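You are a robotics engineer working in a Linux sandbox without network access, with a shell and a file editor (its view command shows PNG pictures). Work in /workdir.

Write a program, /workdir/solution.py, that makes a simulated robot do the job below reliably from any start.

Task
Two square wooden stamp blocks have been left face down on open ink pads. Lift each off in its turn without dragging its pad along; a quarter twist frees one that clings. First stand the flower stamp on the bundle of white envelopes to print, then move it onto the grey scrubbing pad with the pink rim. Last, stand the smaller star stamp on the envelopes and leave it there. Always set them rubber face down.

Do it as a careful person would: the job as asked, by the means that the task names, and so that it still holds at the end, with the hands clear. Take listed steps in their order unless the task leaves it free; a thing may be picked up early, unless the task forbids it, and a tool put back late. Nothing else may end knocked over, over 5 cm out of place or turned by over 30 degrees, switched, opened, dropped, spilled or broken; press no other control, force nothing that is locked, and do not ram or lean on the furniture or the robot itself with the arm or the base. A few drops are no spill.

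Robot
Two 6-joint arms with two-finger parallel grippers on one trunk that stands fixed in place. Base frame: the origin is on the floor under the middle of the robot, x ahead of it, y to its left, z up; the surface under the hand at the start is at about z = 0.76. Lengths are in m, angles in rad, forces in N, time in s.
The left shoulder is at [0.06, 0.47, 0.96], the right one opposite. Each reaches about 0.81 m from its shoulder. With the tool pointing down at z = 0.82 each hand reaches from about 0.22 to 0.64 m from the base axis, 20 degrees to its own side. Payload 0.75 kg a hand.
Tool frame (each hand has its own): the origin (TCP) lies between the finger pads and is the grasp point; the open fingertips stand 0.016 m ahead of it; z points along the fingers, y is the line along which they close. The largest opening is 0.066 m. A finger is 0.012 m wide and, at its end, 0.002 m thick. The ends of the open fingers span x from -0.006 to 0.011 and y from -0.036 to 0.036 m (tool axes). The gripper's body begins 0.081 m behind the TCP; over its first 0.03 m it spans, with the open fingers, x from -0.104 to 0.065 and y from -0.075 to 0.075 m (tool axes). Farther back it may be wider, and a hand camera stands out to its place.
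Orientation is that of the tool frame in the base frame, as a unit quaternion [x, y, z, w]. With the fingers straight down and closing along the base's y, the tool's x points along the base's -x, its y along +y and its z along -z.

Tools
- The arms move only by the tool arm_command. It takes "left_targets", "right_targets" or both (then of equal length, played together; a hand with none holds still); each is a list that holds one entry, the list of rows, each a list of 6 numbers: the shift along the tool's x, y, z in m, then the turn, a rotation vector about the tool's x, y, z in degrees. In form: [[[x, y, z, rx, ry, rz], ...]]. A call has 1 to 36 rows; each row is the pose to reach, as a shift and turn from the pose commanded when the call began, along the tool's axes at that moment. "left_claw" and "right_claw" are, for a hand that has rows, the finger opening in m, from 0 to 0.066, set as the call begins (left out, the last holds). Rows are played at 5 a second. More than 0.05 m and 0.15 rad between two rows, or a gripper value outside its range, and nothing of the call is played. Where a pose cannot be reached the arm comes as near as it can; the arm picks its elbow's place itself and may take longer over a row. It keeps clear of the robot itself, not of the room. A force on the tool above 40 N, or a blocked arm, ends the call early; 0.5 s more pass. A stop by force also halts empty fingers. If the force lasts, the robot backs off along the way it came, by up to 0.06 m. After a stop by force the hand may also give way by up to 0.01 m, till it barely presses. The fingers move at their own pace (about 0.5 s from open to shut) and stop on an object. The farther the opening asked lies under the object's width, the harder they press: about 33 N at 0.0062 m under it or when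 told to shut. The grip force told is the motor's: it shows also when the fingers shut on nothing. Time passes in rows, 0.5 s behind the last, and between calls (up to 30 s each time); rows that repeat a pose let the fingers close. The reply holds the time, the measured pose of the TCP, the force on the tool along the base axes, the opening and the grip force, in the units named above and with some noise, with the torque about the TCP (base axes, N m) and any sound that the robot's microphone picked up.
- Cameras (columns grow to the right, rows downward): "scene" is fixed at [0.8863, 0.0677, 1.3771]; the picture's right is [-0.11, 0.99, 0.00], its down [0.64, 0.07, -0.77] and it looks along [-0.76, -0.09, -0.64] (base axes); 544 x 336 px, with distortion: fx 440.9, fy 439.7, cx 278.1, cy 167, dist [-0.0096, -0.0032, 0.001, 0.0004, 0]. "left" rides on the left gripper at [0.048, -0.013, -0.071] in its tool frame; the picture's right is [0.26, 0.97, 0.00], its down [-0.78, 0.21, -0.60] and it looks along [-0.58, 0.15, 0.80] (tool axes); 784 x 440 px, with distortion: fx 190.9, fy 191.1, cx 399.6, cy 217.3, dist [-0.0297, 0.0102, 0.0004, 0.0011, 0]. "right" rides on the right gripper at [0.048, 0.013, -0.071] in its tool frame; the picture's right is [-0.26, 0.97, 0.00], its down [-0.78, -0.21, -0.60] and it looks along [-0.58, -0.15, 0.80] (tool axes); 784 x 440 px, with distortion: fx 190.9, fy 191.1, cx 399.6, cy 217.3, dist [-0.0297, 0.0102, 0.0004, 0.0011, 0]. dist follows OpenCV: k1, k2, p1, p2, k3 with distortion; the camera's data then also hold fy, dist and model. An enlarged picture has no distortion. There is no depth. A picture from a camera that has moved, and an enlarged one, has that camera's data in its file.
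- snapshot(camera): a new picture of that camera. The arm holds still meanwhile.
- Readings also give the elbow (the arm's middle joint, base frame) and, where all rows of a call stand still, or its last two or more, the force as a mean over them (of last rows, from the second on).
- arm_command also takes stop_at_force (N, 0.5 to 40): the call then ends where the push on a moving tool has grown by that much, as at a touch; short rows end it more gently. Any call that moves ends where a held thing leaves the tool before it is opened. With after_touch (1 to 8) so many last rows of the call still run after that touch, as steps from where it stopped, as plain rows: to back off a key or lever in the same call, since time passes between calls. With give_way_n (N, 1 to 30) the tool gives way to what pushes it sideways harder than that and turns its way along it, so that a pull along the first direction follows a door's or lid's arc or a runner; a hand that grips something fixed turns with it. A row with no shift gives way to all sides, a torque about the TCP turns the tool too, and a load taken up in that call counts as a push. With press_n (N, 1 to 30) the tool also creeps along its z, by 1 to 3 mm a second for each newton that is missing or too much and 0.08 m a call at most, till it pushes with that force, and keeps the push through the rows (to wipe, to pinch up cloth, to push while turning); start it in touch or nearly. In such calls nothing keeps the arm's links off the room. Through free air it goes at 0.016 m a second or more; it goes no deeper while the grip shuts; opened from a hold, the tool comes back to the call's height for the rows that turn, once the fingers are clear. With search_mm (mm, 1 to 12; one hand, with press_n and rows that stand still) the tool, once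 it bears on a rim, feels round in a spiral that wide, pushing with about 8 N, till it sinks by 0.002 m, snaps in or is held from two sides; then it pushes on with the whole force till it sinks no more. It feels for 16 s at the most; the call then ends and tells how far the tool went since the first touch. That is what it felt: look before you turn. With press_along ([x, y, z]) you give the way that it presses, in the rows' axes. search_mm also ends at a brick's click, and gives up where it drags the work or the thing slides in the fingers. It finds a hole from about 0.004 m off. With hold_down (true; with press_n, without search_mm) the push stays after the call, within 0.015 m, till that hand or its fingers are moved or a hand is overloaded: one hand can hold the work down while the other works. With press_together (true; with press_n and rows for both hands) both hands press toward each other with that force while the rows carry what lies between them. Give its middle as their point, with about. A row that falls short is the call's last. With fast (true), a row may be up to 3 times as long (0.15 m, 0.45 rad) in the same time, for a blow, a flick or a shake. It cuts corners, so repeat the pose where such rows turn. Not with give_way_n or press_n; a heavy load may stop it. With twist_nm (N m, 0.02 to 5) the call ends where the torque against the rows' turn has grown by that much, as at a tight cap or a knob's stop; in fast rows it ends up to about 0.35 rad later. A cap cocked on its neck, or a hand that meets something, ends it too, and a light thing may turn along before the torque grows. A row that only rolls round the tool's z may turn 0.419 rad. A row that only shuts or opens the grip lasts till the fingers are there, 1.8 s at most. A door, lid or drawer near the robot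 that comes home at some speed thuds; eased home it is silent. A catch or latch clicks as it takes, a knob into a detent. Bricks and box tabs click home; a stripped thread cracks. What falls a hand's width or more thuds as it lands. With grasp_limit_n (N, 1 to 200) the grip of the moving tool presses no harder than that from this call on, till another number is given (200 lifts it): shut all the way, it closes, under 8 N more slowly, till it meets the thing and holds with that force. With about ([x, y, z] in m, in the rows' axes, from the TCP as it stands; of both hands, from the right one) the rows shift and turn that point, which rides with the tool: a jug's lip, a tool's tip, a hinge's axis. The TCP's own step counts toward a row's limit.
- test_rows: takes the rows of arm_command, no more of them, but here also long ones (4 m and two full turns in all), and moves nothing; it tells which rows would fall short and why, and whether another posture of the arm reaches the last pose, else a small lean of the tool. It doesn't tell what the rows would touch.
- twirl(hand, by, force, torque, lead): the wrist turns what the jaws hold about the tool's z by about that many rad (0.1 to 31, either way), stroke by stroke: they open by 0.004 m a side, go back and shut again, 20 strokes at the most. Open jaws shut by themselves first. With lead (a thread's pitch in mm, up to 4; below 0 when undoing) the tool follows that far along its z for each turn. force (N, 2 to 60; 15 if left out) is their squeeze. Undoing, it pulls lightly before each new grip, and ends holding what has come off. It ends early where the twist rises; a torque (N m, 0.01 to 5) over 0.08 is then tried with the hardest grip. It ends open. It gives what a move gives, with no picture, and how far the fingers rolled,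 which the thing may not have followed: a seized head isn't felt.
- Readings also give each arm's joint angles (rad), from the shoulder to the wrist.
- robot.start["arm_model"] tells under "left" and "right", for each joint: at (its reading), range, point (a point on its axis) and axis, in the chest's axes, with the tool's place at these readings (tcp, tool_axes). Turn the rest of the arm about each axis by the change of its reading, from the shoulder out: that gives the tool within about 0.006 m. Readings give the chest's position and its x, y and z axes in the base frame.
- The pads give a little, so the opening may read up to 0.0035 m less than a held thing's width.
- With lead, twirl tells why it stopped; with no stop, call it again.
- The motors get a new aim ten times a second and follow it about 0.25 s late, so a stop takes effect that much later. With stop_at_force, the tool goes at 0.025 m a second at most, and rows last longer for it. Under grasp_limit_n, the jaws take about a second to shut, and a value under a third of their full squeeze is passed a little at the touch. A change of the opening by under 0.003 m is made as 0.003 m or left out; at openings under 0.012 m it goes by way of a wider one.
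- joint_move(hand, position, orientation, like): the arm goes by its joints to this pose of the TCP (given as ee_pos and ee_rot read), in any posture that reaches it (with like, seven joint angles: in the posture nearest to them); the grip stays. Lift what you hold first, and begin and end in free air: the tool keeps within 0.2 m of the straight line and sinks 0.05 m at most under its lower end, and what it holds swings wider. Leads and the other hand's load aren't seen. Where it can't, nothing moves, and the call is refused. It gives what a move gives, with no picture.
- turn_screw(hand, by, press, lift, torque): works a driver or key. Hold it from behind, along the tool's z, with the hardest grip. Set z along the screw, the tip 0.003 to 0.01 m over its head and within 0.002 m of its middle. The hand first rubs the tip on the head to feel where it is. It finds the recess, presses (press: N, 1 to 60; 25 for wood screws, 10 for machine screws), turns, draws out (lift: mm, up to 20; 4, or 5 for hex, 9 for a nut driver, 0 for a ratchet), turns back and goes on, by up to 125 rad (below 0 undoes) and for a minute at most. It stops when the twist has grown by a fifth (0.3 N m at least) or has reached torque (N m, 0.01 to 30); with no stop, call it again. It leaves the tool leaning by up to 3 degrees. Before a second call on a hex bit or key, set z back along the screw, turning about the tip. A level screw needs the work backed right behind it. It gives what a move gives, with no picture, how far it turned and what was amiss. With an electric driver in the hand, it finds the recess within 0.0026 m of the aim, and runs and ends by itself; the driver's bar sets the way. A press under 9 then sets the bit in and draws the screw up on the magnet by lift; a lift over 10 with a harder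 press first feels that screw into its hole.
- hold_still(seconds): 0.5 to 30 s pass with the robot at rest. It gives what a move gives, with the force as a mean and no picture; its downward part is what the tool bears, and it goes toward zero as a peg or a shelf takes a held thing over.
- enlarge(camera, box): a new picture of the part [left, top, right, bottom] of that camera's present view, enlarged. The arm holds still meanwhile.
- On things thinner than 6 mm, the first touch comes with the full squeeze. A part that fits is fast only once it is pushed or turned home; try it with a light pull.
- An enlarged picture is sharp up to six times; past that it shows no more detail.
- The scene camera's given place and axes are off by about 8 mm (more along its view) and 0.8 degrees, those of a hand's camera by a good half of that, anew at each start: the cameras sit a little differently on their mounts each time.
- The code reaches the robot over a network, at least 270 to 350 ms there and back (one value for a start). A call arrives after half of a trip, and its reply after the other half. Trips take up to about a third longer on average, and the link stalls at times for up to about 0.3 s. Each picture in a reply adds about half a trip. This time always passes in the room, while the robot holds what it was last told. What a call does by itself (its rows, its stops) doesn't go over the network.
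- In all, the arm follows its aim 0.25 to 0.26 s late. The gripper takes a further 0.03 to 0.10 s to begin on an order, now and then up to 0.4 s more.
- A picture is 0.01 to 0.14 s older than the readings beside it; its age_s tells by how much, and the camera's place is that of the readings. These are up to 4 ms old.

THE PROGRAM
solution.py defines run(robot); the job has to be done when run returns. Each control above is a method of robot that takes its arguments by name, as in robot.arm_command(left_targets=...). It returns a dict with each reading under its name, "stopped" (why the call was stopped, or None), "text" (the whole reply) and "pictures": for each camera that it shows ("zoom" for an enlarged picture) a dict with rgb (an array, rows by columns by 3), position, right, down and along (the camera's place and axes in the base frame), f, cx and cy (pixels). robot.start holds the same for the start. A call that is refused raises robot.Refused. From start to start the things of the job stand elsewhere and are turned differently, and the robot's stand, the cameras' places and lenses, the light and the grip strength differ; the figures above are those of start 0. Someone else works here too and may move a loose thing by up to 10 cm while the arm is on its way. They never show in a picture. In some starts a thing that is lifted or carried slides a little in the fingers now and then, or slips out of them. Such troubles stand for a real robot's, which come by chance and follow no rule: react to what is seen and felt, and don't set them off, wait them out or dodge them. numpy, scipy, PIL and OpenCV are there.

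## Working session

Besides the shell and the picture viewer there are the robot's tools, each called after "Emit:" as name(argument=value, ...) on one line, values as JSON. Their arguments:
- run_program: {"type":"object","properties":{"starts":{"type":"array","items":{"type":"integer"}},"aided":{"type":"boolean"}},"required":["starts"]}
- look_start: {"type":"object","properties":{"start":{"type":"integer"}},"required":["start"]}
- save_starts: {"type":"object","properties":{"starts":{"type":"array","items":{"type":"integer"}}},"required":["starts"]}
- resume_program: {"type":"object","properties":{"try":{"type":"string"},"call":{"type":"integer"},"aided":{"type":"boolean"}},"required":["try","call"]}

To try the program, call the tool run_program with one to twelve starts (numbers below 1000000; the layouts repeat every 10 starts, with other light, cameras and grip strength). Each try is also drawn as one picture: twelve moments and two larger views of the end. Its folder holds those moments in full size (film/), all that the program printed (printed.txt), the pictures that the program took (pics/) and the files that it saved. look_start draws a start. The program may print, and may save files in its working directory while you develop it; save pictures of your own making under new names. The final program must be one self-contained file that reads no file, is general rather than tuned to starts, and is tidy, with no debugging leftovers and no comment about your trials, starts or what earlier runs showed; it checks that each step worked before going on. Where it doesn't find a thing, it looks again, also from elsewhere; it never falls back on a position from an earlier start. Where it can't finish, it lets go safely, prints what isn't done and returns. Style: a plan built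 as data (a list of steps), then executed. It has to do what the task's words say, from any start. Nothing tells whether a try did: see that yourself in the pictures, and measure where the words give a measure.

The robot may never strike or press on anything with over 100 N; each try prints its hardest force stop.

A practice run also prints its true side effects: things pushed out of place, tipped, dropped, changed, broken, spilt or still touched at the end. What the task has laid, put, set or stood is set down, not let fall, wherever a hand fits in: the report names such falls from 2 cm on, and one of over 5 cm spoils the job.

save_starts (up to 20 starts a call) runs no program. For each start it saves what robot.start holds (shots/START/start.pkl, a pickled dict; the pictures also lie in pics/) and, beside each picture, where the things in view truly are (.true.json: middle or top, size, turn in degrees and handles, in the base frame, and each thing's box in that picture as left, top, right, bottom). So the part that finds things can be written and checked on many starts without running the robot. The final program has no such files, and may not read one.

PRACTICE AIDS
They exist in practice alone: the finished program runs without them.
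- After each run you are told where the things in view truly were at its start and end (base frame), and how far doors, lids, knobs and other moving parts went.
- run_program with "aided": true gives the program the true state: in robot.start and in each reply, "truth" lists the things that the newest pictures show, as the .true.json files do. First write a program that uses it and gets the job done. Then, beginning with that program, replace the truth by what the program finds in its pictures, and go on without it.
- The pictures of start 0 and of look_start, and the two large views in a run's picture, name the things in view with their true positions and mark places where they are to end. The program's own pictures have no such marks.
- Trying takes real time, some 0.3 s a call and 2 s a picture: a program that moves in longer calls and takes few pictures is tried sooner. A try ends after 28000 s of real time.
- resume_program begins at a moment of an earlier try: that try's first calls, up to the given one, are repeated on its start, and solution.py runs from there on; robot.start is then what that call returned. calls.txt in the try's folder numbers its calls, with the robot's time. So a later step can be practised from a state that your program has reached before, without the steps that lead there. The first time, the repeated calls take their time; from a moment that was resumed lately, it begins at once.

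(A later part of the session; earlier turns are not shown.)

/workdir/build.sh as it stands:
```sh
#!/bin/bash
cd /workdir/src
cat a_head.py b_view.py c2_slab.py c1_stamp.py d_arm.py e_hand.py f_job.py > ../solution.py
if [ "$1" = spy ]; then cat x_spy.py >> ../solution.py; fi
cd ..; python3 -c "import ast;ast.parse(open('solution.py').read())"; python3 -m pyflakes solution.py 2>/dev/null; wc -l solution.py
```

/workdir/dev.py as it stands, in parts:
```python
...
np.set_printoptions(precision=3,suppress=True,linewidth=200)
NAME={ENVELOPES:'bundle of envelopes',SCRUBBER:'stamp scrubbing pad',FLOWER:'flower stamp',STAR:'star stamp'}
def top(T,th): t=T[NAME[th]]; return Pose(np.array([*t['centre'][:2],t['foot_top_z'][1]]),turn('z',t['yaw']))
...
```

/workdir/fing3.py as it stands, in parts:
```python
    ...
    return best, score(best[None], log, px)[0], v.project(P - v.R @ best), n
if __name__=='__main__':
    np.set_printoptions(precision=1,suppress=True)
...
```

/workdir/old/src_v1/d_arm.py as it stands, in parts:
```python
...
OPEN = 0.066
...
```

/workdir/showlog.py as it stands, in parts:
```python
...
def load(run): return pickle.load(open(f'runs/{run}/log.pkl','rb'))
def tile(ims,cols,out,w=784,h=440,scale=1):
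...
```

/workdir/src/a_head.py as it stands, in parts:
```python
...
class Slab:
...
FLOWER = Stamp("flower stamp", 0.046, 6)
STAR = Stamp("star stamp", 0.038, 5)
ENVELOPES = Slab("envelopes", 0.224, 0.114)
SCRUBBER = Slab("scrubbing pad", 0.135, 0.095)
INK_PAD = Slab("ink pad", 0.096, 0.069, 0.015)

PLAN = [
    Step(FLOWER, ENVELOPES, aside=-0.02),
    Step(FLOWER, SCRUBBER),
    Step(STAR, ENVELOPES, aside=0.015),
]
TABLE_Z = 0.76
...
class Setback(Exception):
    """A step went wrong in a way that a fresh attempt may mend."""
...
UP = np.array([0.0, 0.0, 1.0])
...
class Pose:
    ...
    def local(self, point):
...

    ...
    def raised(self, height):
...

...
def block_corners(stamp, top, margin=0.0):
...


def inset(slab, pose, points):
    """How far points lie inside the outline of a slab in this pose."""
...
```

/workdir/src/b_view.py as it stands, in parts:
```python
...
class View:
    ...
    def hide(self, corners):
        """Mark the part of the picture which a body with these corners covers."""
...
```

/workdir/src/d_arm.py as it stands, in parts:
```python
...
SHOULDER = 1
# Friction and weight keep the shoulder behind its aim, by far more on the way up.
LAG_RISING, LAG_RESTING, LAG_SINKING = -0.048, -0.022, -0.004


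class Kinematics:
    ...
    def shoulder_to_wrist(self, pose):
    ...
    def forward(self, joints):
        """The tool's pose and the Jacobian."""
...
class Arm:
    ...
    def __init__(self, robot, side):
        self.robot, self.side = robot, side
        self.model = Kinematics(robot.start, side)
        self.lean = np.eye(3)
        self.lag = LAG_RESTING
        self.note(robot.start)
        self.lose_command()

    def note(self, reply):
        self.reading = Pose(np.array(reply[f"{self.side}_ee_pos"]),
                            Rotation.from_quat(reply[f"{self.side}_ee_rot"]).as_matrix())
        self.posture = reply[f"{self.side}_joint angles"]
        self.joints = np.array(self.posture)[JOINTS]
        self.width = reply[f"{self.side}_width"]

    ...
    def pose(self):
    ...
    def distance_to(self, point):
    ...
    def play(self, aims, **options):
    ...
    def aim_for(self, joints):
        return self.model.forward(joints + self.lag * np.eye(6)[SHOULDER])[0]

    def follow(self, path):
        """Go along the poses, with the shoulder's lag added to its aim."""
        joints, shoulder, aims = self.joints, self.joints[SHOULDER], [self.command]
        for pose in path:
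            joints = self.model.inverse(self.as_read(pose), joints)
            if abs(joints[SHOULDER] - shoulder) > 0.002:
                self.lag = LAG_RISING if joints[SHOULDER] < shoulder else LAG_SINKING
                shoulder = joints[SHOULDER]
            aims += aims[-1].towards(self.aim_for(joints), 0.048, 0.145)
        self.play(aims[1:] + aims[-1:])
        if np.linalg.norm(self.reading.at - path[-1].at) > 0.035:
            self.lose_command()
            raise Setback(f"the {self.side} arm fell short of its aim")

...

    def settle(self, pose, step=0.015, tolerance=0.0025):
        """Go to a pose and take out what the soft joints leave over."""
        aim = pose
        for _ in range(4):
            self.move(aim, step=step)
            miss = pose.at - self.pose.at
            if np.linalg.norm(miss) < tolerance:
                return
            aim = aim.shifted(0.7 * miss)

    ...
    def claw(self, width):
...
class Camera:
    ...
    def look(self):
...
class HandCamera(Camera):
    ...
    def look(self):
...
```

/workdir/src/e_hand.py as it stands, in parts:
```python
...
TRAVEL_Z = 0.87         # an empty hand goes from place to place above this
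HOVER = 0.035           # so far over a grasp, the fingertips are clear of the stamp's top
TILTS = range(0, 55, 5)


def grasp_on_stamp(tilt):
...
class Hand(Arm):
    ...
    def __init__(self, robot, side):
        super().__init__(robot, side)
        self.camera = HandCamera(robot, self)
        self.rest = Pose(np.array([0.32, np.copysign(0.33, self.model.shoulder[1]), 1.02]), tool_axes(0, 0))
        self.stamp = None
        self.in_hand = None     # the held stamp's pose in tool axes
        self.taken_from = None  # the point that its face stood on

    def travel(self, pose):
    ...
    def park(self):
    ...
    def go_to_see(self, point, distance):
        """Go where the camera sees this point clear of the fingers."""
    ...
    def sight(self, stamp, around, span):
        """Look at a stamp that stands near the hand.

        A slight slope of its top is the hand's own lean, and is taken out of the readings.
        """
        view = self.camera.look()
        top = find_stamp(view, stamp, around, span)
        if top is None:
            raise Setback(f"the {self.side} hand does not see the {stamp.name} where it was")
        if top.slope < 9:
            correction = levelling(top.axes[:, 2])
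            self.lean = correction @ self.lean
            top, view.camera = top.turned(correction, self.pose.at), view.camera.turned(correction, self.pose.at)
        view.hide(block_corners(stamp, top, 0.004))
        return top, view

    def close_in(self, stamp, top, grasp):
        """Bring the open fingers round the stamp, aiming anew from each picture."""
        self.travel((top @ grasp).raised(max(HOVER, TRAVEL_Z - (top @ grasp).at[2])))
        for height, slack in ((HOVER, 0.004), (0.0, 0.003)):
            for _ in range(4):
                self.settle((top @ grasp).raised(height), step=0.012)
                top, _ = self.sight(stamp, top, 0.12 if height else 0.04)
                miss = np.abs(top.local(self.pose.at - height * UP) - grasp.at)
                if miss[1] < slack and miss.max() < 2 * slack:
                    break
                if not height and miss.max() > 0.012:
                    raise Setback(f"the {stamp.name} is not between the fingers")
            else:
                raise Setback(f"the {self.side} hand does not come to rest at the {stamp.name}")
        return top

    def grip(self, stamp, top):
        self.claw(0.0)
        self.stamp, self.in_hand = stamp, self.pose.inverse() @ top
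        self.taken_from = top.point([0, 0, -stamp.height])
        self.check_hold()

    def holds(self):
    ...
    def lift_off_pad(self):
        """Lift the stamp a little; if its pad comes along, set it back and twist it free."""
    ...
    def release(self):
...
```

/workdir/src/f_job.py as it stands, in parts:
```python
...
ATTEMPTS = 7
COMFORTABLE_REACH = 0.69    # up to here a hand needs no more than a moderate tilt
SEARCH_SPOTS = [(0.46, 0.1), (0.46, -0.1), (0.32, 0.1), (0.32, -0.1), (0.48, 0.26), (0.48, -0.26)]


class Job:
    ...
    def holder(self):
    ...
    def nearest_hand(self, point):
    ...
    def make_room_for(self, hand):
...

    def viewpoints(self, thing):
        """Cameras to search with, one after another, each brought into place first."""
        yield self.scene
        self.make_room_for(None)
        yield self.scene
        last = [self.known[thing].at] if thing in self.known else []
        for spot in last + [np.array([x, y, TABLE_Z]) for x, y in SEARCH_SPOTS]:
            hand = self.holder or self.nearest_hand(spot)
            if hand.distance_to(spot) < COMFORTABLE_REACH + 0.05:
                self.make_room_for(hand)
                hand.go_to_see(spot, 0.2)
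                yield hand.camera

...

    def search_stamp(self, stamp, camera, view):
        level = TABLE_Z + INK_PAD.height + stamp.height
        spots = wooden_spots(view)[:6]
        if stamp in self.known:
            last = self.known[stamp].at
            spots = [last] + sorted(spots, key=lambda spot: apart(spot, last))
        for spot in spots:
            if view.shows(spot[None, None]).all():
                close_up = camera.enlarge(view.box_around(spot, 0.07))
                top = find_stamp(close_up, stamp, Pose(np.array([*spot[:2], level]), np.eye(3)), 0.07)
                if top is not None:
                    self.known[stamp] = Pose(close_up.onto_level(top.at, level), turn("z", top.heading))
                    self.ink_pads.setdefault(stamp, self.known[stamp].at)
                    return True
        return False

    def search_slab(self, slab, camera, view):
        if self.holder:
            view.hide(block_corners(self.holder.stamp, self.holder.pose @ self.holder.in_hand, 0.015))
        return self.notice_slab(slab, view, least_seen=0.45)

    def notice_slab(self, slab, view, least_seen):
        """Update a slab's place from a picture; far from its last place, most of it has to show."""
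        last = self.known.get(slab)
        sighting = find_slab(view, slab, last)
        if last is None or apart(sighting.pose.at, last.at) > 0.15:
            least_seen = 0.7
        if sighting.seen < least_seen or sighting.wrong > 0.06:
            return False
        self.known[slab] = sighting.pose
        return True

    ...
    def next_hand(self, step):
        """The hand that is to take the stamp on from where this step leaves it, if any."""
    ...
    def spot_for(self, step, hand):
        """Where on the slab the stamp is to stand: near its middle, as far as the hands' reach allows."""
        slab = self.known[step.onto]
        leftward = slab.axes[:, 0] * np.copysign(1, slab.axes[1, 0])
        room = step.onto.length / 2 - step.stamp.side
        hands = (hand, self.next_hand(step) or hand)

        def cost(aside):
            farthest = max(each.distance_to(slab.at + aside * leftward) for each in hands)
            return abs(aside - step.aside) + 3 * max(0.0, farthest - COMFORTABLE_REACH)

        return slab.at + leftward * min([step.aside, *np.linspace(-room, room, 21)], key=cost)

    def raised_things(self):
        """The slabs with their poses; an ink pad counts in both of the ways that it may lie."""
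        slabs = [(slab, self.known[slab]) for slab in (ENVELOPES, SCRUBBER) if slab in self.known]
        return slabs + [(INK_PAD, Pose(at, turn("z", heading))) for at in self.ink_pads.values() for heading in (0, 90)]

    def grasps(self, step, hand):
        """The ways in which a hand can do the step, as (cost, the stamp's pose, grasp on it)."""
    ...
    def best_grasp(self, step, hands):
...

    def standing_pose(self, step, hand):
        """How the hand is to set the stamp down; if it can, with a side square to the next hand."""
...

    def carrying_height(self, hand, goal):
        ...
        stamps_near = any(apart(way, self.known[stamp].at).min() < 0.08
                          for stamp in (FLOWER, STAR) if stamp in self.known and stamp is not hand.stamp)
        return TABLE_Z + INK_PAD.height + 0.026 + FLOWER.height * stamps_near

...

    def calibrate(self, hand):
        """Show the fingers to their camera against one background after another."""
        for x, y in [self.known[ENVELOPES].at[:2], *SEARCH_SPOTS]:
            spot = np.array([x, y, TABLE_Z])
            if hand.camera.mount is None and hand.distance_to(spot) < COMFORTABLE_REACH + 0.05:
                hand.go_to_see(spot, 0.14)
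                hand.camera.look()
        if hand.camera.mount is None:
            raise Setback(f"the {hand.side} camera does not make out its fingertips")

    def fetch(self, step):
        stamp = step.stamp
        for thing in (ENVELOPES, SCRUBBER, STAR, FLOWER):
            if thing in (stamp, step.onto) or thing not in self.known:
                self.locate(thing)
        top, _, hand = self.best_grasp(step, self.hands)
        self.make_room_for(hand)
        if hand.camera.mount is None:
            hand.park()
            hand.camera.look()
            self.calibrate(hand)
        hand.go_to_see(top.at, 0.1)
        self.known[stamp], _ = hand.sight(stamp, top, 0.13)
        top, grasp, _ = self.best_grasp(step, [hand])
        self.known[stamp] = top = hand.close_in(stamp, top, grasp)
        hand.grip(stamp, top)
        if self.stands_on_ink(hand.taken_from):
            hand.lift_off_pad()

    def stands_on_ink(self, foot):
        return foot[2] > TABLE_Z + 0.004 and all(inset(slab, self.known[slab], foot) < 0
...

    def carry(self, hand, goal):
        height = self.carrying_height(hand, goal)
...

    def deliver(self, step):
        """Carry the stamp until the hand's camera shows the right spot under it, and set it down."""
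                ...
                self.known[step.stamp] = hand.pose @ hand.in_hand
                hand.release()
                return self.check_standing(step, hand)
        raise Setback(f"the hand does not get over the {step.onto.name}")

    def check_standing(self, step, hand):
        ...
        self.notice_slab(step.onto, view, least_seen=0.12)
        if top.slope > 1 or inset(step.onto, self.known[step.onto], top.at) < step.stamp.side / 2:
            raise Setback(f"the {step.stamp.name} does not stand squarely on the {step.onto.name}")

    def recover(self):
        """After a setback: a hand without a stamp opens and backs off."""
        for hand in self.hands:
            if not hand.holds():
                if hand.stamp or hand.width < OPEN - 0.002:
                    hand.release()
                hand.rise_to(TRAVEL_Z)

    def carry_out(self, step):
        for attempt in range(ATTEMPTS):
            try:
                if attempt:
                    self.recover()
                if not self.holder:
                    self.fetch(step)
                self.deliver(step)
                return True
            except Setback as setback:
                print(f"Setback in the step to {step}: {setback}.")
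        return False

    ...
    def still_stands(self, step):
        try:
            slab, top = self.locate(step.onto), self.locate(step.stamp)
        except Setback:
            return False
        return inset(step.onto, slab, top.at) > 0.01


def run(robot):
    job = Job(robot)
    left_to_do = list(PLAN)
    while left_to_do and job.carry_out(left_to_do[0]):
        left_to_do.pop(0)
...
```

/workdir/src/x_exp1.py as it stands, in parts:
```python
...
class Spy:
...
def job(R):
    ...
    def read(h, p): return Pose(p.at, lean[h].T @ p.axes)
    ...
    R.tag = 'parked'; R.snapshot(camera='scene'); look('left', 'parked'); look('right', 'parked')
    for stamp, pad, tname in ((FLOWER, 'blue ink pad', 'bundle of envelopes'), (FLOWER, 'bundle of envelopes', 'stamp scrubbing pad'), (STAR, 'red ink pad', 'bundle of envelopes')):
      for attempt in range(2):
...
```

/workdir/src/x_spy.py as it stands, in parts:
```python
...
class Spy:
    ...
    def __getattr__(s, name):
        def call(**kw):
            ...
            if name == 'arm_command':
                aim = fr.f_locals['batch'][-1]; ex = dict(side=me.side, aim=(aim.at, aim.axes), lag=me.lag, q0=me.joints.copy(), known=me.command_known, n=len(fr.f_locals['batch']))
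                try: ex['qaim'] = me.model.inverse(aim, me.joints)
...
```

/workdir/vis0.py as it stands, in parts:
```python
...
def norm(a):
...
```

```bash
cd /workdir && wc -l src/*.py && cat > lg.py <<'EOF'
from dev import *
import sys
def L(run):
    d=pickle.load(open(f'/workdir/runs/{run}/log.pkl','rb'))
    for e in d['pics']: e['pic']['rgb']=cv2.imdecode(e['pic']['jpg'],1)[:,:,::-1].copy()
    return d['pics'],d['calls']
SH={'flower stamp':'F','star stamp':'S','bundle of envelopes':'E','stamp scrubbing pad':'P','blue ink pad':'b','red ink pad':'r'}
def trace(run,a=0,b=999,only=None):
    P,C=L(run); prev={}; k={e['call']-1:i for i,e in enumerate(P)}
    for i,c in enumerate(C):
        ch=''
        for n,s in SH.items():
            t=c['truth'].get(n)
            if not t: continue
            cur=(np.array(t['centre']),t['yaw'],t.get('tilt',0))
            if n not in prev or np.abs(cur[0]-prev[n][0]).max()>.0015 or abs(cur[1]-prev[n][1])>1.5 or abs(cur[2]-prev[n][2])>1.5:
                ch+=f" {s}{(cur[0]*1e3).round().astype(int).tolist()} {cur[1]:.0f}/{cur[2]:.0f}"; prev[n]=cur
        if not a<=i<=b: continue
        if only and not (ch or c['stopped']): continue
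        s=f"{i} {c['tag'].replace('/call','')[-42:]}"
        if 'side' in c:
            h=c['side']; st=c['state']; s+=f" {h[0]} {(np.array(st[h+'_ee_pos'])*1e3).round().astype(int).tolist()} w{st[h+'_width']*1e3:.0f}"
            if 'goal' in c: s+=f" miss{((np.array(st[h+'_ee_pos'])-c['goal'])*1e3).round().astype(int).tolist()}"
            if 'touch' in c['tag']: s+=f" Fz{st[h+'_contact_force'][2]:.0f}"
        elif i in k: s+=f" pic{k[i]} {P[k[i]]['cam']}{' zoom' if P[k[i]]['zoom'] else ''}"
        else: s+=' '+c['name']
        print(s.replace(', ',','),ch.replace(', ',','),c['stopped'] or '')
def show(run,idx,cols=2,w=784,h=440):
    P,C=L(run); tile([P[i]['pic']['rgb'] for i in idx],cols,'/workdir/view/t.png',w,h)
if __name__=='__main__':
    trace(sys.argv[1],*[int(v) for v in sys.argv[2:]])
EOF
python3 lg.py 008_start7 0 75
```

```text
  178 src/a_head.py
  112 src/b_view.py
  106 src/c1_stamp.py
  108 src/c2_slab.py
  209 src/d_arm.py
  148 src/e_hand.py
  273 src/f_job.py
   75 src/x_exp1.py
   38 src/x_spy.py
 1247 total
0 fetch/locate pic3 scene  F[470,170,787] -90/0 S[480,40,787] -90/0 E[345,175,767] -84/0 P[384,-184,767] 107/0 b[470,170,768] -90/0 r[480,40,768] -90/0 
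1 fetch/locate pic4 scene  
2 fetch/locate pic5 scene  
3 fetch/locate/search_stamp/enlarge pic6 scene zoom  
4 fetch/locate/search_stamp/enlarge pic7 scene zoom  
5 fetch/locate pic8 scene  
6 fetch/locate/search_stamp/enlarge pic9 scene zoom  
7 fetch/make_room_for/park/travel/anchor joint_move  
8 fetch/make_room_for/park/travel r [319,-331,1026] w66 miss[-1,-1,6]  
9 fetch/park/travel/anchor joint_move  
10 fetch/park/travel l [318,330,1028] w66 miss[-2,0,8]  
11 fetch pic10 left  
12 fetch/go_to_see/travel l [481,148,894] w66 miss[-1,4,-5]  
13 fetch/sight pic11 left  
14 fetch/close_in/travel l [475,172,872] w66 miss[-1,-1,2]  
15 fetch/close_in/settle l [474,172,832] w66 miss[-2,-1,-1]  
16 fetch/close_in/sight pic12 left  
17 fetch/close_in/settle l [475,172,798] w66 miss[0,0,-1]  
18 fetch/close_in/sight pic13 left  
19 fetch/grip/claw l [475,172,797] w45  
20 ft_off_pad/look_behind_load/look_past_load pic14 left  
21 fetch/lift_off_pad/lift_to/rise_to l [473,174,805] w45 miss[-2,2,-3]  F[468,172,795] -90/1 
22 ft_off_pad/look_behind_load/look_past_load pic15 left  
23 deliver/carry/lift_to/rise_to l [470,177,818] w45 miss[-3,3,-3]  F[465,175,809] -90/1 
24 deliver/carry/lift_to/rise_to l [470,176,822] w45 miss[-3,3,-4]  F[465,175,813] -90/1 
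25 deliver/carry l [344,138,825] w45 miss[2,1,3]  F[338,136,815] -113/0 
26 deliver/look_past_load pic16 left  
27 deliver/carry l [353,154,825] w45 miss[0,-1,4]  F[347,153,816] -113/0 
28 deliver/look_past_load pic17 left  
29 deliver/touch_down/settle l [352,155,803] w45 miss[-1,-1,0] Fz5  F[347,154,793] -113/0 
30 deliver/touch_down l [352,155,796] w45 miss[-1,-1,4] Fz14  F[347,153,786] -113/0 
31 deliver/touch_down l [353,154,795] w45 miss[0,-2,8] Fz19  
32 deliver/touch_down/relax l [353,154,795] w45 Fz-2  
33 deliver/release/claw l [353,154,795] w66  
34 deliver/check_standing/rise_to l [351,157,870] w66 miss[-2,3,1]  
35 deliver/check_standing/sight pic18 left  
36 fetch/locate pic19 scene  
37 fetch/locate pic20 scene  
38 fetch/locate/search_stamp/enlarge pic21 scene zoom  
39 fetch/make_room_for/park/travel l [318,330,1027] w66 miss[-2,0,7]  
40 fetch pic22 right  
41 fetch/go_to_see/travel r [332,118,892] w66 miss[0,-4,-8]  
42 fetch/sight pic23 right  
43 fetch/close_in/travel r [343,153,863] w66 miss[0,-4,-7]  
44 fetch/close_in/settle r [344,154,829] w66 miss[1,-3,-3]  F[346,220,786] -115/0 
45 fetch/close_in/settle r [343,154,826] w66 miss[0,-4,-8]  
46 fetch/close_in/settle r [343,156,830] w66 miss[0,-4,-8]  
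47 fetch/close_in/sight pic24 right  
48 recover/rise_to r [340,153,859] w66 miss[-2,-3,-11]  
49 recover/rise_to r [340,154,865] w66 miss[-2,-3,-9]  
50 recover/rise_to r [340,154,867] w66 miss[-2,-3,-11]  
51 fetch/locate pic25 scene  
52 fetch/locate pic26 scene  
53 fetch/locate/search_stamp/enlarge pic27 scene zoom  
54 fetch/make_room_for/park/travel r [319,-328,1027] w66 miss[-1,1,7]  
55 fetch/go_to_see/travel l [353,195,895] w66 miss[-3,5,-4]  
56 fetch/sight pic28 left  
57 fetch/close_in/travel l [349,224,872] w66 miss[0,-1,2]  
58 fetch/close_in/settle l [349,223,834] w66 miss[0,-1,0]  
59 fetch/close_in/sight pic29 left  
60 fetch/close_in/settle l [352,210,839] w66 miss[0,1,0]  
61 fetch/close_in/sight pic30 left  
62 fetch/close_in/settle l [350,209,804] w66 miss[-1,1,-1]  
63 fetch/close_in/sight pic31 left  
64 recover/rise_to l [348,211,874] w66 miss[-1,2,4]  
65 fetch/locate pic32 scene  
66 fetch/locate pic33 scene  
67 fetch/locate/search_stamp/enlarge pic34 scene zoom  
68 fetch/go_to_see/travel l [353,191,896] w66 miss[-3,2,-3]  
69 fetch/sight pic35 left  
70 fetch/close_in/travel l [349,224,872] w66 miss[1,0,2]  
71 fetch/close_in/settle l [349,224,834] w66 miss[1,-1,1]  
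72 fetch/close_in/sight pic36 left  
73 fetch/close_in/settle l [351,212,837] w66 miss[-1,3,-1]  
74 fetch/close_in/settle l [350,211,837] w66 miss[-1,4,-3]  
75 fetch/close_in/settle l [352,209,845] w66 miss[0,2,4]  
```

```bash
cd /workdir && python3 -c "
from lg import *
show('008_start7',[23,24,29,30,31,27],3,523,294)
"; python3 lg.py 008_start0 | cut -c1-150
```

```text
0 fetch/locate pic3 scene  F[470,170,787] -90/0 S[480,40,787] -90/0 E[307,49,767] 69/0 P[402,-149,767] 3/0 b[470,170,768] -90/0 r[480,40,768] -90/0 
1 fetch/locate pic4 scene  
2 fetch/locate pic5 scene  
3 fetch/locate/search_stamp/enlarge pic6 scene zoom  
4 fetch/locate/search_stamp/enlarge pic7 scene zoom  
5 fetch/locate pic8 scene  
6 fetch/locate/search_stamp/enlarge pic9 scene zoom  
7 fetch/make_room_for/park/travel/anchor joint_move  
8 fetch/make_room_for/park/travel r [317,-330,1028] w66 miss[-3,0,8]  
9 fetch/park/travel/anchor joint_move  
10 fetch/park/travel l [318,329,1026] w66 miss[-2,-1,6]  
11 fetch pic10 left  
12 fetch/go_to_see/travel l [491,160,893] w66 miss[-2,2,-6]  
13 fetch/sight pic11 left  
14 fetch/close_in/travel l [472,171,870] w66 miss[-1,-1,0]  
15 fetch/close_in/settle l [472,171,832] w66 miss[0,-1,-1]  
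16 fetch/close_in/sight pic12 left  
17 fetch/close_in/settle l [473,173,799] w66 miss[-1,-1,1]  
18 fetch/close_in/sight pic13 left  
19 fetch/grip/claw l [473,173,798] w45  b[470,168,768] -90/0 
20 ft_off_pad/look_behind_load/look_past_load pic14 left  
21 fetch/lift_off_pad/lift_to/rise_to l [471,175,804] w45 miss[-3,2,-4]  F[468,171,793] -90/1 
22 fetch/lift_off_pad/lift_to/rise_to l [470,175,808] w45 miss[-3,2,-4]  F[467,171,797] -90/1 
23 ft_off_pad/look_behind_load/look_past_load pic15 left  
24 deliver/carry/lift_to/rise_to l [469,176,820] w45 miss[-1,1,-3]  F[466,172,809] -90/1 
25 deliver/carry/lift_to/rise_to l [468,177,823] w45 miss[-2,2,-4]  F[465,172,812] -90/1 
26 deliver/carry l [306,36,818] w45 miss[-1,4,-4]  F[302,31,807] -119/1 
27 deliver/look_past_load pic16 left  
28 deliver/touch_down/settle l [304,40,805] w45 miss[2,1,0] Fz5  F[299,34,794] -119/1 
29 deliver/touch_down l [304,39,797] w45 miss[1,1,4] Fz14  F[299,34,786] -119/1 
30 deliver/touch_down l [304,39,797] w45 miss[2,1,8] Fz17  
31 deliver/touch_down/relax l [304,39,797] w45 Fz-2  
32 deliver/release/claw l [304,39,797] w66  
33 deliver/check_standing/rise_to l [302,42,867] w66 miss[-2,3,-3]  
34 deliver/check_standing/rise_to l [301,42,871] w66 miss[-3,3,-3]  
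35 deliver/check_standing/sight pic17 left  
36 fetch/locate pic18 scene  
37 fetch/locate pic19 scene  
38 fetch/locate/search_stamp/enlarge pic20 scene zoom  
39 fetch/make_room_for/park/travel l [319,329,1026] w66 miss[-1,-1,6]  
40 fetch pic21 right  
41 fetch/go_to_see/travel r [310,47,894] w66 miss[-1,-3,-7]  
42 fetch/sight pic22 right  
43 fetch/close_in/travel r [298,32,864] w66 miss[-2,-3,-6]  
44 fetch/close_in/settle r [299,34,827] w66 miss[-2,-1,-3]  
45 fetch/close_in/settle r [299,33,826] w66 miss[-3,-2,-6]  
46 fetch/close_in/settle r [300,34,828] w66 miss[-3,-2,-6]  
47 fetch/close_in/sight pic23 right  
48 fetch/close_in/settle r [300,33,795] w66 miss[-1,-1,-1]  
49 fetch/close_in/sight pic24 right  
50 fetch/grip/claw r [300,32,793] w45  F[297,35,786] -119/0 
51 deliver/carry/lift_to/rise_to r [298,29,814] w45 miss[-2,-3,-6]  F[296,31,807] -119/1 
52 deliver/carry/lift_to/rise_to r [298,29,818] w45 miss[-1,-4,-6]  F[296,31,811] -119/1 
53 deliver/carry r [410,-145,822] w45 miss[-1,1,1]  F[408,-144,815] -135/1 
54 deliver/look_past_load pic25 right  
55 deliver/touch_down/settle r [405,-150,802] w45 miss[-1,0,0] Fz5  F[403,-150,795] -135/1 
56 deliver/touch_down r [405,-150,793] w45 miss[-1,0,3] Fz12  F[403,-149,786] -135/0 
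57 deliver/touch_down r [406,-150,793] w45 miss[0,1,7] Fz15  
58 deliver/touch_down/relax r [406,-150,793] w45 Fz-0  
59 deliver/release/claw r [405,-150,792] w66  
60 deliver/check_standing/rise_to r [402,-153,869] w66 miss[-2,-2,-1]  
61 deliver/check_standing/sight pic26 right  
62 fetch/locate pic27 scene  
63 fetch/locate pic28 scene  
64 fetch/locate/search_stamp/enlarge pic29 scene zoom  
65 fetch/make_room_for/park/travel r [319,-329,1026] w66 miss[-1,1,6]  
66 fetch/go_to_see/travel l [481,47,897] w66 miss[-1,4,-5]  
67 fetch/sight pic30 left  
68 fetch/close_in/travel l [479,44,864] w66 miss[-3,1,-6]  
69 fetch/close_in/settle l [480,44,828] w66 miss[-1,1,-4]  
70 fetch/close_in/settle l [479,45,828] w66 miss[-3,2,-6]  
71 fetch/close_in/settle l [481,43,831] w66 miss[-3,1,-7]  
72 fetch/close_in/sight pic31 left  
73 fetch/close_in/settle l [480,44,797] w66 miss[0,2,-2]  
74 fetch/close_in/settle l [479,44,794] w66 miss[-1,4,-6]  
75 fetch/close_in/settle l [480,43,797] w66 miss[-1,4,-7]  
76 fetch/close_in/sight pic32 left  
77 fetch/grip/claw l [479,42,797] w37  S[478,40,788] -90/0 r[478,40,768] -90/0 
78 ft_off_pad/look_behind_load/look_past_load pic33 left  
79 fetch/lift_off_pad/lift_to/rise_to l [478,45,799] w37 miss[-2,2,-8]  S[476,42,789] -90/1 
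80 fetch/lift_off_pad/lift_to/rise_to l [477,45,804] w37 miss[-2,2,-7]  S[476,42,794] -90/1 
81 fetch/lift_off_pad/lift_to/rise_to l [478,44,811] w37 miss[-2,2,-4]  S[476,42,801] -90/1 
82 ft_off_pad/look_behind_load/look_past_load pic34 left  
83 deliver/carry/lift_to/rise_to l [476,47,815] w37 miss[-2,2,-7]  S[474,44,806] -90/2 
84 deliver/carry/lift_to/rise_to l [476,46,820] w37 miss[-1,2,-6]  S[475,44,811] -90/2 
85 deliver/carry l [321,65,823] w37 miss[1,1,1]  S[317,61,814] -61/1 
86 deliver/look_past_load pic35 left  
87 deliver/touch_down/settle l [317,68,804] w37 miss[1,1,0] Fz6  S[313,65,796] -61/1 
88 deliver/touch_down l [318,68,795] w37 miss[2,1,3] Fz10  S[313,64,786] -61/1 
89 deliver/touch_down l [318,67,795] w37 miss[2,0,7] Fz16  
90 deliver/touch_down/relax l [318,67,794] w37 Fz-2  E[308,47,767] 69/0 
91 deliver/release/claw l [318,67,794] w66  
92 deliver/check_standing/rise_to l [316,70,868] w66 miss[-2,3,-2]  
93 deliver/check_standing/sight pic36 left  
94 withdraw/release/claw l [317,70,869] w66  
95 withdraw/park/travel l [317,330,1023] w66 miss[-3,0,3]  
96 withdraw/release/claw r [317,-332,1027] w66  
97 still_stands/locate pic37 scene  
98 still_stands/locate pic38 scene  
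99 _stands/locate/viewpoints/go_to_see/travel r [421,-136,969] w66 miss[-1,-3,-5]  
100 still_stands/locate pic39 right  
101 still_stands/locate pic40 scene  
102 still_stands/locate/search_stamp/enlarge pic41 scene zoom  
103 still_stands/locate pic42 scene  
104 still_stands/locate pic43 scene  
105 still_stands/locate/search_stamp/enlarge pic44 scene zoom  
106 withdraw/release/claw l [317,331,1026] w66  
107 withdraw/release/claw r [422,-135,969] w66  
108 withdraw/park/travel r [319,-330,1027] w66 miss[-1,-1,7]  
```

View /workdir/view/t.png

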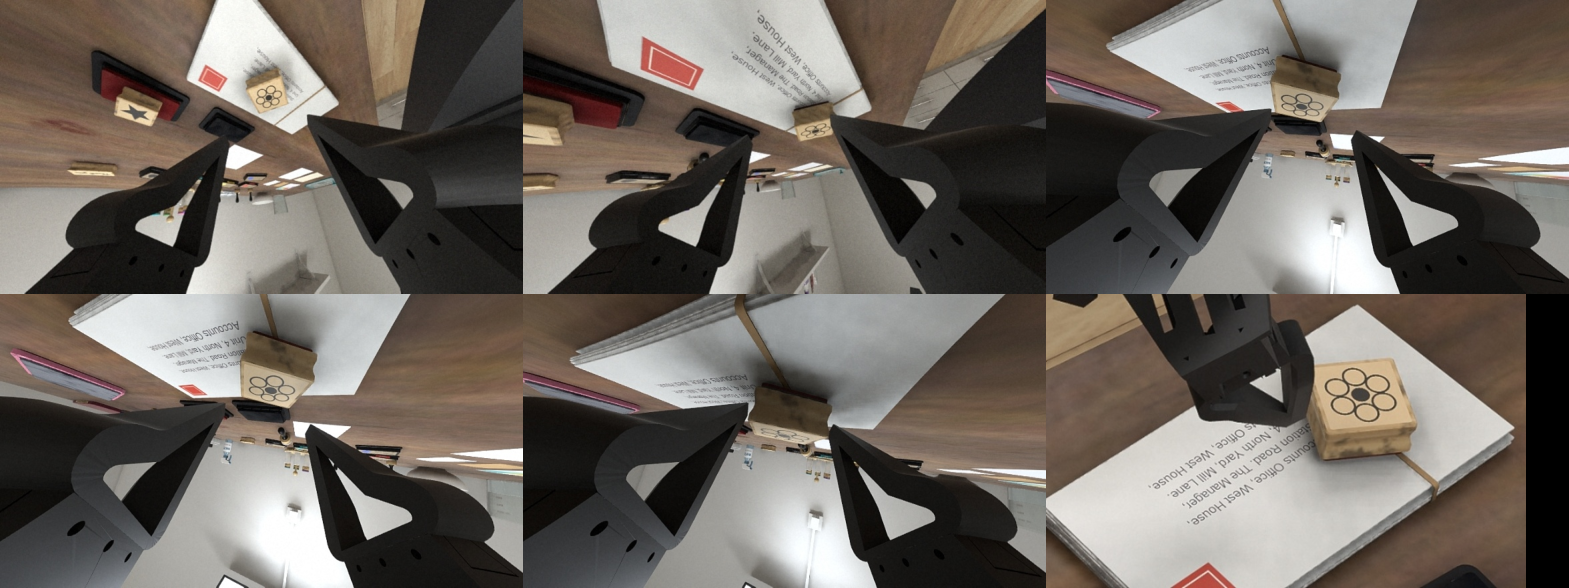

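```bash
cd /workdir && cat > lag.py <<'EOF'
from lg import *
import matplotlib; matplotlib.use('Agg'); import matplotlib.pyplot as plt
rows=[]
runs=sys.argv[1:]
for r,run in enumerate(runs):
    P,C=L(run)
    for c in C:
        if 'qaim' in c and c['known'] and not any(k in c['tag'] for k in ('touch','claw')) and not c['stopped']:
            h=c['side']; q=np.array(c['state'][h+'_joint angles'])[[0,1,3,4,5,6]]
            rows.append((r,h=='left',c['n'],*q,*(q-c['q0']),*(c['qaim']-q)))
A=np.array(rows); fig,ax=plt.subplots(2,4,figsize=(18,9)); ax=ax.ravel()
for j in range(6):
    for left,m in ((1,'o'),(0,'x')):
        s=A[:,1]==left; ax[j].scatter(np.sign(A[s,9+j])*np.abs(A[s,9+j])**.5,A[s,15+j],c=A[s,0],marker=m,s=14,cmap='tab10',vmin=0,vmax=10); ax[j].set_title(f'j{j} lag vs sqrt dq'); ax[j].grid(True)
for k,sg in ((6,-1),(7,1)):
    for left,m in ((1,'o'),(0,'x')):
        s=(A[:,1]==left)&(sg*A[:,10]>.003); ax[k].scatter(A[s,4],A[s,16],c=A[s,0],marker=m,s=14,cmap='tab10',vmin=0,vmax=10); ax[k].set_title('shoulder lag vs q1 '+('rising' if sg<0 else 'sinking')); ax[k].grid(True)
plt.tight_layout(); plt.savefig('view/t.png',dpi=85)
EOF
python3 lag.py 008_start0 008_start3 008_start7
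```

```text
Traceback (most recent call last):
  File "/workdir/lag.py", line 2, in <module>
    import matplotlib; matplotlib.use('Agg'); import matplotlib.pyplot as plt
    ^^^^^^^^^^^^^^^^^
ModuleNotFoundError: No module named 'matplotlib'
```

View /workdir/view/t.png

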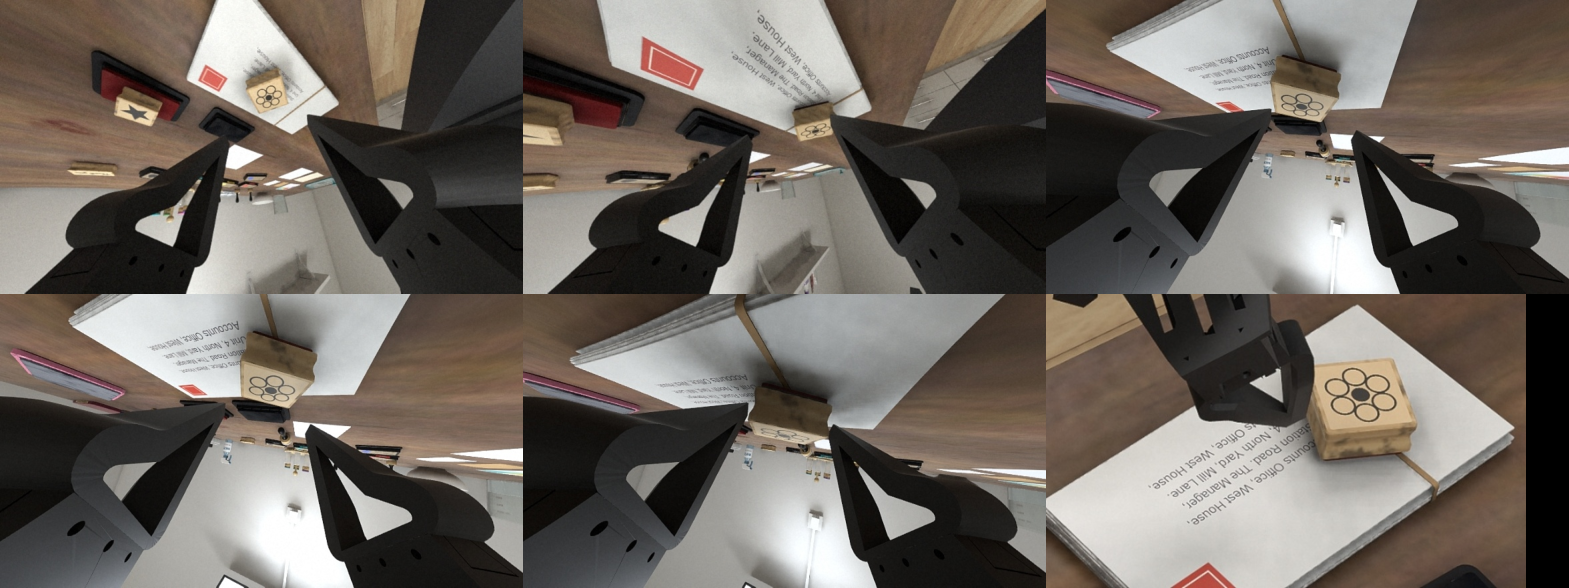

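```bash
cd /workdir && cat > lag.py <<'EOF'
from lg import *
rows=[]
runs=sys.argv[1:]
for r,run in enumerate(runs):
    P,C=L(run)
    for c in C:
        if 'qaim' in c and c['known'] and not any(k in c['tag'] for k in ('touch','claw')) and not c['stopped']:
            h=c['side']; q=np.array(c['state'][h+'_joint angles'])[[0,1,3,4,5,6]]
            p=np.array(c['state'][h+'_ee_pos']); R=Rotation.from_quat(c['state'][h+'_ee_rot']).as_matrix(); w=p-.2*R[:,2]; sh=np.array([.06,.47 if h=='left' else -.47])
            rows.append((r,h=='left',c['n'],*q,*(q-c['q0']),*(c['qaim']-q),np.linalg.norm(w[:2]-sh),np.linalg.norm(p[:2]-sh)))
A=np.array(rows)
for j in range(6):
    print('joint',j,end=': ')
    for lo,hi in ((-9,-.1),(-.1,-.02),(-.02,-.003),(-.003,.003),(.003,.02),(.02,.1),(.1,9)):
        s=(A[:,9+j]>lo)&(A[:,9+j]<=hi); print(f'{np.median(A[s,15+j])*1e3:.0f}±{A[s,15+j].std()*1e3:.0f}({s.sum()})' if s.any() else '-',end=' | ')
    print()
for sg in (-1,1):
    print('shoulder', 'rising' if sg<0 else 'sinking')
    for lo,hi in ((0,.35),(.35,.42),(.42,.48),(.48,.53),(.53,.56),(.56,.62)):
        print(f' wrist {lo}-{hi}',end=': ')
        for a,b in ((.003,.03),(.03,.15),(.15,9)):
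            s=(sg*A[:,10]>a)&(sg*A[:,10]<=b)&(A[:,21]>lo)&(A[:,21]<=hi); print(f'{np.median(A[s,16])*1e3:.0f}±{A[s,16].std()*1e3:.0f}({s.sum()})' if s.any() else '-',end=' | ')
        print()
EOF
python3 lag.py 008_start0 008_start3 008_start7
```

```text
joint 0: -3±3(23) | -3±1(3) | -2±3(5) | 0±2(79) | 2±2(12) | 4±2(10) | 3±2(16) | 
joint 1: -28±15(40) | -50±4(11) | -51±11(22) | -55±21(10) | -6±5(13) | -6±4(22) | -2±4(30) | 
joint 2: -14±8(19) | -12±7(15) | -10±6(18) | -9±6(35) | -0±7(11) | 4±7(19) | 2±5(31) | 
joint 3: -12±10(24) | -3±3(9) | 0±2(16) | 1±2(67) | 1±5(15) | 3±2(4) | 1±8(13) | 
joint 4: 2±6(32) | -1±7(22) | 1±2(3) | 6±6(3) | 3±6(28) | 5±6(33) | 4±3(27) | 
joint 5: -3±5(34) | -3±3(5) | -0±5(13) | 1±3(47) | 0±2(8) | 6±2(4) | 7±9(37) | 
shoulder rising
 wrist 0-0.35: -31±0(1) | - | -25±12(29) | 
 wrist 0.35-0.42: - | - | -38±2(2) | 
 wrist 0.42-0.48: -39±0(1) | -46±4(3) | -44±3(2) | 
 wrist 0.48-0.53: -49±13(11) | -47±1(3) | -48±0(2) | 
 wrist 0.53-0.56: -53±1(2) | -55±0(2) | -45±0(1) | 
 wrist 0.56-0.62: -51±3(12) | -53±1(2) | - | 
shoulder sinking
 wrist 0-0.35: -1±1(7) | -2±1(12) | - | 
 wrist 0.35-0.42: - | -3±0(1) | -2±2(6) | 
 wrist 0.42-0.48: - | - | 2±0(1) | 
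 wrist 0.48-0.53: - | -4±3(7) | -7±2(2) | 
 wrist 0.53-0.56: - | - | -6±3(5) | 
 wrist 0.56-0.62: -9±4(12) | -7±2(8) | -11±5(4) | 
```

```bash
cd /workdir && python3 - <<'EOF'
def sub(path, *pairs):
    s=open(path).read()
    for a,b in pairs:
        assert s.count(a)==1,(path,a,s.count(a))
        s=s.replace(a,b)
    open(path,'w').write(s)
sub('src/d_arm.py',
('''# Friction and weight keep the shoulder behind its aim, by far more on the way up.
LAG_RISING, LAG_RESTING, LAG_SINKING = -0.048, -0.022, -0.004
''','''# A joint's aim has to lead it: against the arm's weight, and against friction in the way that it turns.
# The shoulder's figures are for each metre that the wrist stands out.
WEIGHT_LEAD = np.array([0.0, -0.055, -0.0045, 0.0, 0.002, 0.0])
FRICTION_LEAD = np.array([0.003, 0.043, 0.007, 0.002, 0.003, 0.003])
'''),
('''        self.lag = LAG_RESTING
        self.note(robot.start)''','''        self.ways = np.zeros(6)     # in which way each joint last turned
        self.note(robot.start)'''),
('''        return self.model.forward(joints + self.lag * np.eye(6)[SHOULDER])[0]
''','''        lead = WEIGHT_LEAD + FRICTION_LEAD * self.ways
        lead[SHOULDER] *= np.linalg.norm(self.model.shoulder_to_wrist(self.model.forward(joints)[0])[:2])
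        return self.model.forward(joints + lead)[0]
'''),
('''        """Go along the poses, with the shoulder's lag added to its aim."""
        joints, shoulder, aims = self.joints, self.joints[SHOULDER], [self.command]
''','''        """Go along the poses, with each joint's lead added to its aim."""
        joints, earlier, aims = self.joints, self.joints, [self.command]
'''),
('''            if abs(joints[SHOULDER] - shoulder) > 0.002:
                self.lag = LAG_RISING if joints[SHOULDER] < shoulder else LAG_SINKING
                shoulder = joints[SHOULDER]
''','''            turning = np.abs(joints - earlier) > 0.002
            self.ways = np.where(turning, np.sign(joints - earlier), self.ways)
            earlier = np.where(turning, joints, earlier)
'''),
('''    def settle(self, pose, step=0.015, tolerance=0.0025):''','''    def settle(self, pose, step, tolerance=0.002):'''),
('''            if np.linalg.norm(miss) < tolerance:''','''            if np.linalg.norm(miss * [1, 1, 0.6]) < tolerance:'''),
('''        self.lag = LAG_RESTING
        self.play(''','''        self.ways = np.zeros(6)
        self.play('''))
sub('src/x_spy.py',("lag=me.lag, ",""))
sub('src/e_hand.py',
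('''TILTS = range(0, 55, 5)
''','''TILTS = range(0, 55, 5)
SLIGHT_SLOPE = 9
'''),
('top.slope < 9','top.slope < SLIGHT_SLOPE'),
('''        self.travel((top @ grasp).raised(max(HOVER, TRAVEL_Z - (top @ grasp).at[2])))
        for height, slack in ((HOVER, 0.004), (0.0, 0.003)):
            for _ in range(4):
                self.settle((top @ grasp).raised(height), step=0.012)
                top, _ = self.sight(stamp, top, 0.12 if height else 0.04)
                miss = np.abs(top.local(self.pose.at - height * UP) - grasp.at)
                if miss[1] < slack and miss.max() < 2 * slack:
                    break
                if not height and miss.max() > 0.012:
                    raise Setback(f"the {stamp.name} is not between the fingers")
            else:
                raise Setback(f"the {self.side} hand does not come to rest at the {stamp.name}")
        return top
''','''        self.travel((top @ grasp).raised(max(HOVER, TRAVEL_Z - (top @ grasp).at[2])))
        top = self.home_on(stamp, top, grasp, HOVER, slack=0.004)
        if grasp.axes[2, 2] < -np.cos(np.radians(37)):
            return self.home_on(stamp, top, grasp, 0.0, slack=0.003)
        # Down at the grasp, the camera of a hand this flat sees the stamp's top edge-on.
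        self.settle(top @ grasp, step=0.012)
        return top

    def home_on(self, stamp, top, grasp, height, slack):
        """Come to rest at this height over the grasp."""
        for _ in range(5):
            self.settle((top @ grasp).raised(height), step=0.012)
            top, _ = self.sight(stamp, top, 0.12)
            miss = np.abs(top.local(self.pose.at - height * UP) - grasp.at)
            if miss[1] < slack and miss.max() < 2 * slack:
                return top
            if miss.max() > (0.03 if height else 0.012):
                raise Setback(f"the {stamp.name} is no longer where the hand aimed")
        raise Setback(f"the {self.side} hand does not come to rest at the {stamp.name}")
'''),
('''        self.stamp = None
        self.claw(OPEN)
''','''        self.stamp = None
        if self.width < OPEN - 0.002:
            self.claw(OPEN)
'''))
s=open('src/f_job.py').read()
a=s.index('    def viewpoints'); b=s.index('    def search_stamp')
s=s[:a]+'''    def viewpoints(self, things):
        """Cameras to search with, one after another, each brought into place first."""
        yield self.scene
        self.make_room_for(None)
        yield self.scene
        spots = [self.known[thing].at for thing in things if thing in self.known]
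        for spot in spots + SEARCH_SPOTS:
            hand = self.holder or self.nearest_hand(spot)
            if hand.distance_to(spot) < FARTHEST_REACH:
                self.make_room_for(hand)
                hand.go_to_see(spot, 0.2)
                yield hand.camera

    def locate(self, *things):
        for camera in self.viewpoints(things):
            things = self.search(camera, things)
            if not things:
                return
        raise Setback(f"no camera finds the {things[0].name}")

    def search(self, camera, things):
        """Note where one camera shows the things; gives those which it does not show."""
        view = camera.look()
        missing = [thing for thing in things if thing in STAMPS and not self.search_stamp(thing, camera, view)]
        for stamp in STAMPS:
            if stamp in self.known:
                view.hide(block_corners(stamp, self.known[stamp], 0.008))
        if self.holder:
            view.hide(block_corners(self.holder.stamp, self.holder.pose @ self.holder.in_hand, 0.008))
        return missing + [thing for thing in things if thing in SLABS and not self.notice_slab(thing, view, 0.45)]

'''+s[b:]
a=s.index('    def search_slab'); b=s.index('    def notice_slab'); s=s[:a]+s[b:]
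a=s.index('    def calibrate'); b=s.index('    def carry(')
s=s[:a]+'''    def calibrate(self, hand):
        """Show the fingers to their camera against one background after another."""
        if hand.camera.mount is None:
            hand.park()
            hand.camera.look()
        for spot in [self.known[slab].at for slab in SLABS if slab in self.known] + SEARCH_SPOTS:
            if hand.camera.mount is None and hand.distance_to(spot) < FARTHEST_REACH:
                hand.go_to_see(spot, 0.14)
                hand.camera.look()
        if hand.camera.mount is None:
            raise Setback(f"the {hand.side} camera does not make out its fingertips")

    def fetch(self, step):
        stamp = step.stamp
        top, _, hand = self.best_grasp(step, self.hands)
        self.make_room_for(hand)
        self.calibrate(hand)
        hand.go_to_see(top.at, 0.1)
        self.known[stamp], _ = hand.sight(stamp, top, 0.13)
        top, grasp, _ = self.best_grasp(step, [hand])
        self.known[stamp] = top = hand.close_in(stamp, top, grasp)
        hand.grip(stamp, top)
        if self.stands_on_ink(hand.taken_from):
            hand.lift_off_pad()

    def stands_on_ink(self, foot):
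        return foot[2] > TABLE_Z + 0.004 and all(inset(slab, self.known[slab], foot) < 0
                                                 for slab in SLABS if slab in self.known)

'''+s[b:]
open('src/f_job.py','w').write(s)
sub('src/f_job.py',
('''SEARCH_SPOTS = [(0.46, 0.1), (0.46, -0.1), (0.32, 0.1), (0.32, -0.1), (0.48, 0.26), (0.48, -0.26)]
''','''FARTHEST_REACH = 0.74
SEARCH_SPOTS = [np.array([x, side * y, TABLE_Z])
                for x, y in ((0.46, 0.1), (0.32, 0.1), (0.48, 0.26)) for side in (1, -1)]
'''),
('for slab in (ENVELOPES, SCRUBBER) if slab in self.known]','for slab in SLABS if slab in self.known]'),
('for stamp in (FLOWER, STAR) if','for stamp in STAMPS if'),
('room = step.onto.length / 2 - step.stamp.side','room = step.onto.length / 2 - 0.8 * step.stamp.side'),
('''    def standing_pose(self, step, hand):''','''    def relay_for(self, step):
        """The earlier step to do again if the stamp has ended up too far from the hand that needs it."""
        if any(cost < 45 for hand in self.hands for cost, _, _ in self.grasps(step, hand)):
            return None
        for earlier in PLAN[:PLAN.index(step)]:
            if earlier.stamp is step.stamp:
                self.locate(earlier.onto)
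                taker = self.next_hand(earlier)
                gain = taker.distance_to(self.known[step.stamp].at) - taker.distance_to(self.spot_for(earlier, taker))
                return earlier if gain > 0.02 else None
        return None

    def standing_pose(self, step, hand):'''),
('top.slope > 1 or','top.slope >= SLIGHT_SLOPE or'),
('''                if hand.stamp or hand.width < OPEN - 0.002:
                    hand.release()
''','''                hand.release()
'''),
('''        for attempt in range(ATTEMPTS):
            try:
                if attempt:
                    self.recover()
                if not self.holder:
                    self.fetch(step)
                self.deliver(step)
                return True
            except Setback as setback:
                print(f"Setback in the step to {step}: {setback}.")
''','''        leg = step
        for _ in range(ATTEMPTS):
            try:
                self.recover()
                if not self.holder:
                    self.locate(step.stamp, step.onto)
                    leg = self.relay_for(step) or step
                    self.fetch(leg)
                self.deliver(leg)
                if leg is step:
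                    return True
            except Setback as setback:
                print(f"Trying to {leg}: {setback}.")
'''),
('''"""After a setback: a hand without a stamp opens and backs off."""''','''"""A hand without a stamp opens and backs off."""'''),
('''            slab, top = self.locate(step.onto), self.locate(step.stamp)
        except Setback:
            return False
        return inset(step.onto, slab, top.at) > 0.01
''','''            self.locate(step.stamp, step.onto)
        except Setback:
            return False
        return inset(step.onto, self.known[step.onto], self.known[step.stamp].at) > 0.01
'''),
('''    left_to_do = list(PLAN)
''','''    job.search(job.scene, STAMPS + SLABS)
    left_to_do = list(PLAN)
'''))
sub('src/a_head.py',('''INK_PAD = Slab("ink pad", 0.096, 0.069, 0.015)
''','''INK_PAD = Slab("ink pad", 0.096, 0.069, 0.015)
STAMPS, SLABS = (FLOWER, STAR), (ENVELOPES, SCRUBBER)
'''))
EOF
cat > sub.py <<'EOF'
def sub(path, *pairs):
    s=open(path).read()
    for a,b in pairs:
        assert s.count(a)==1,(path,a,s.count(a))
        s=s.replace(a,b)
    open(path,'w').write(s)
EOF
./build.sh spy
```

```text
1204 solution.py
```

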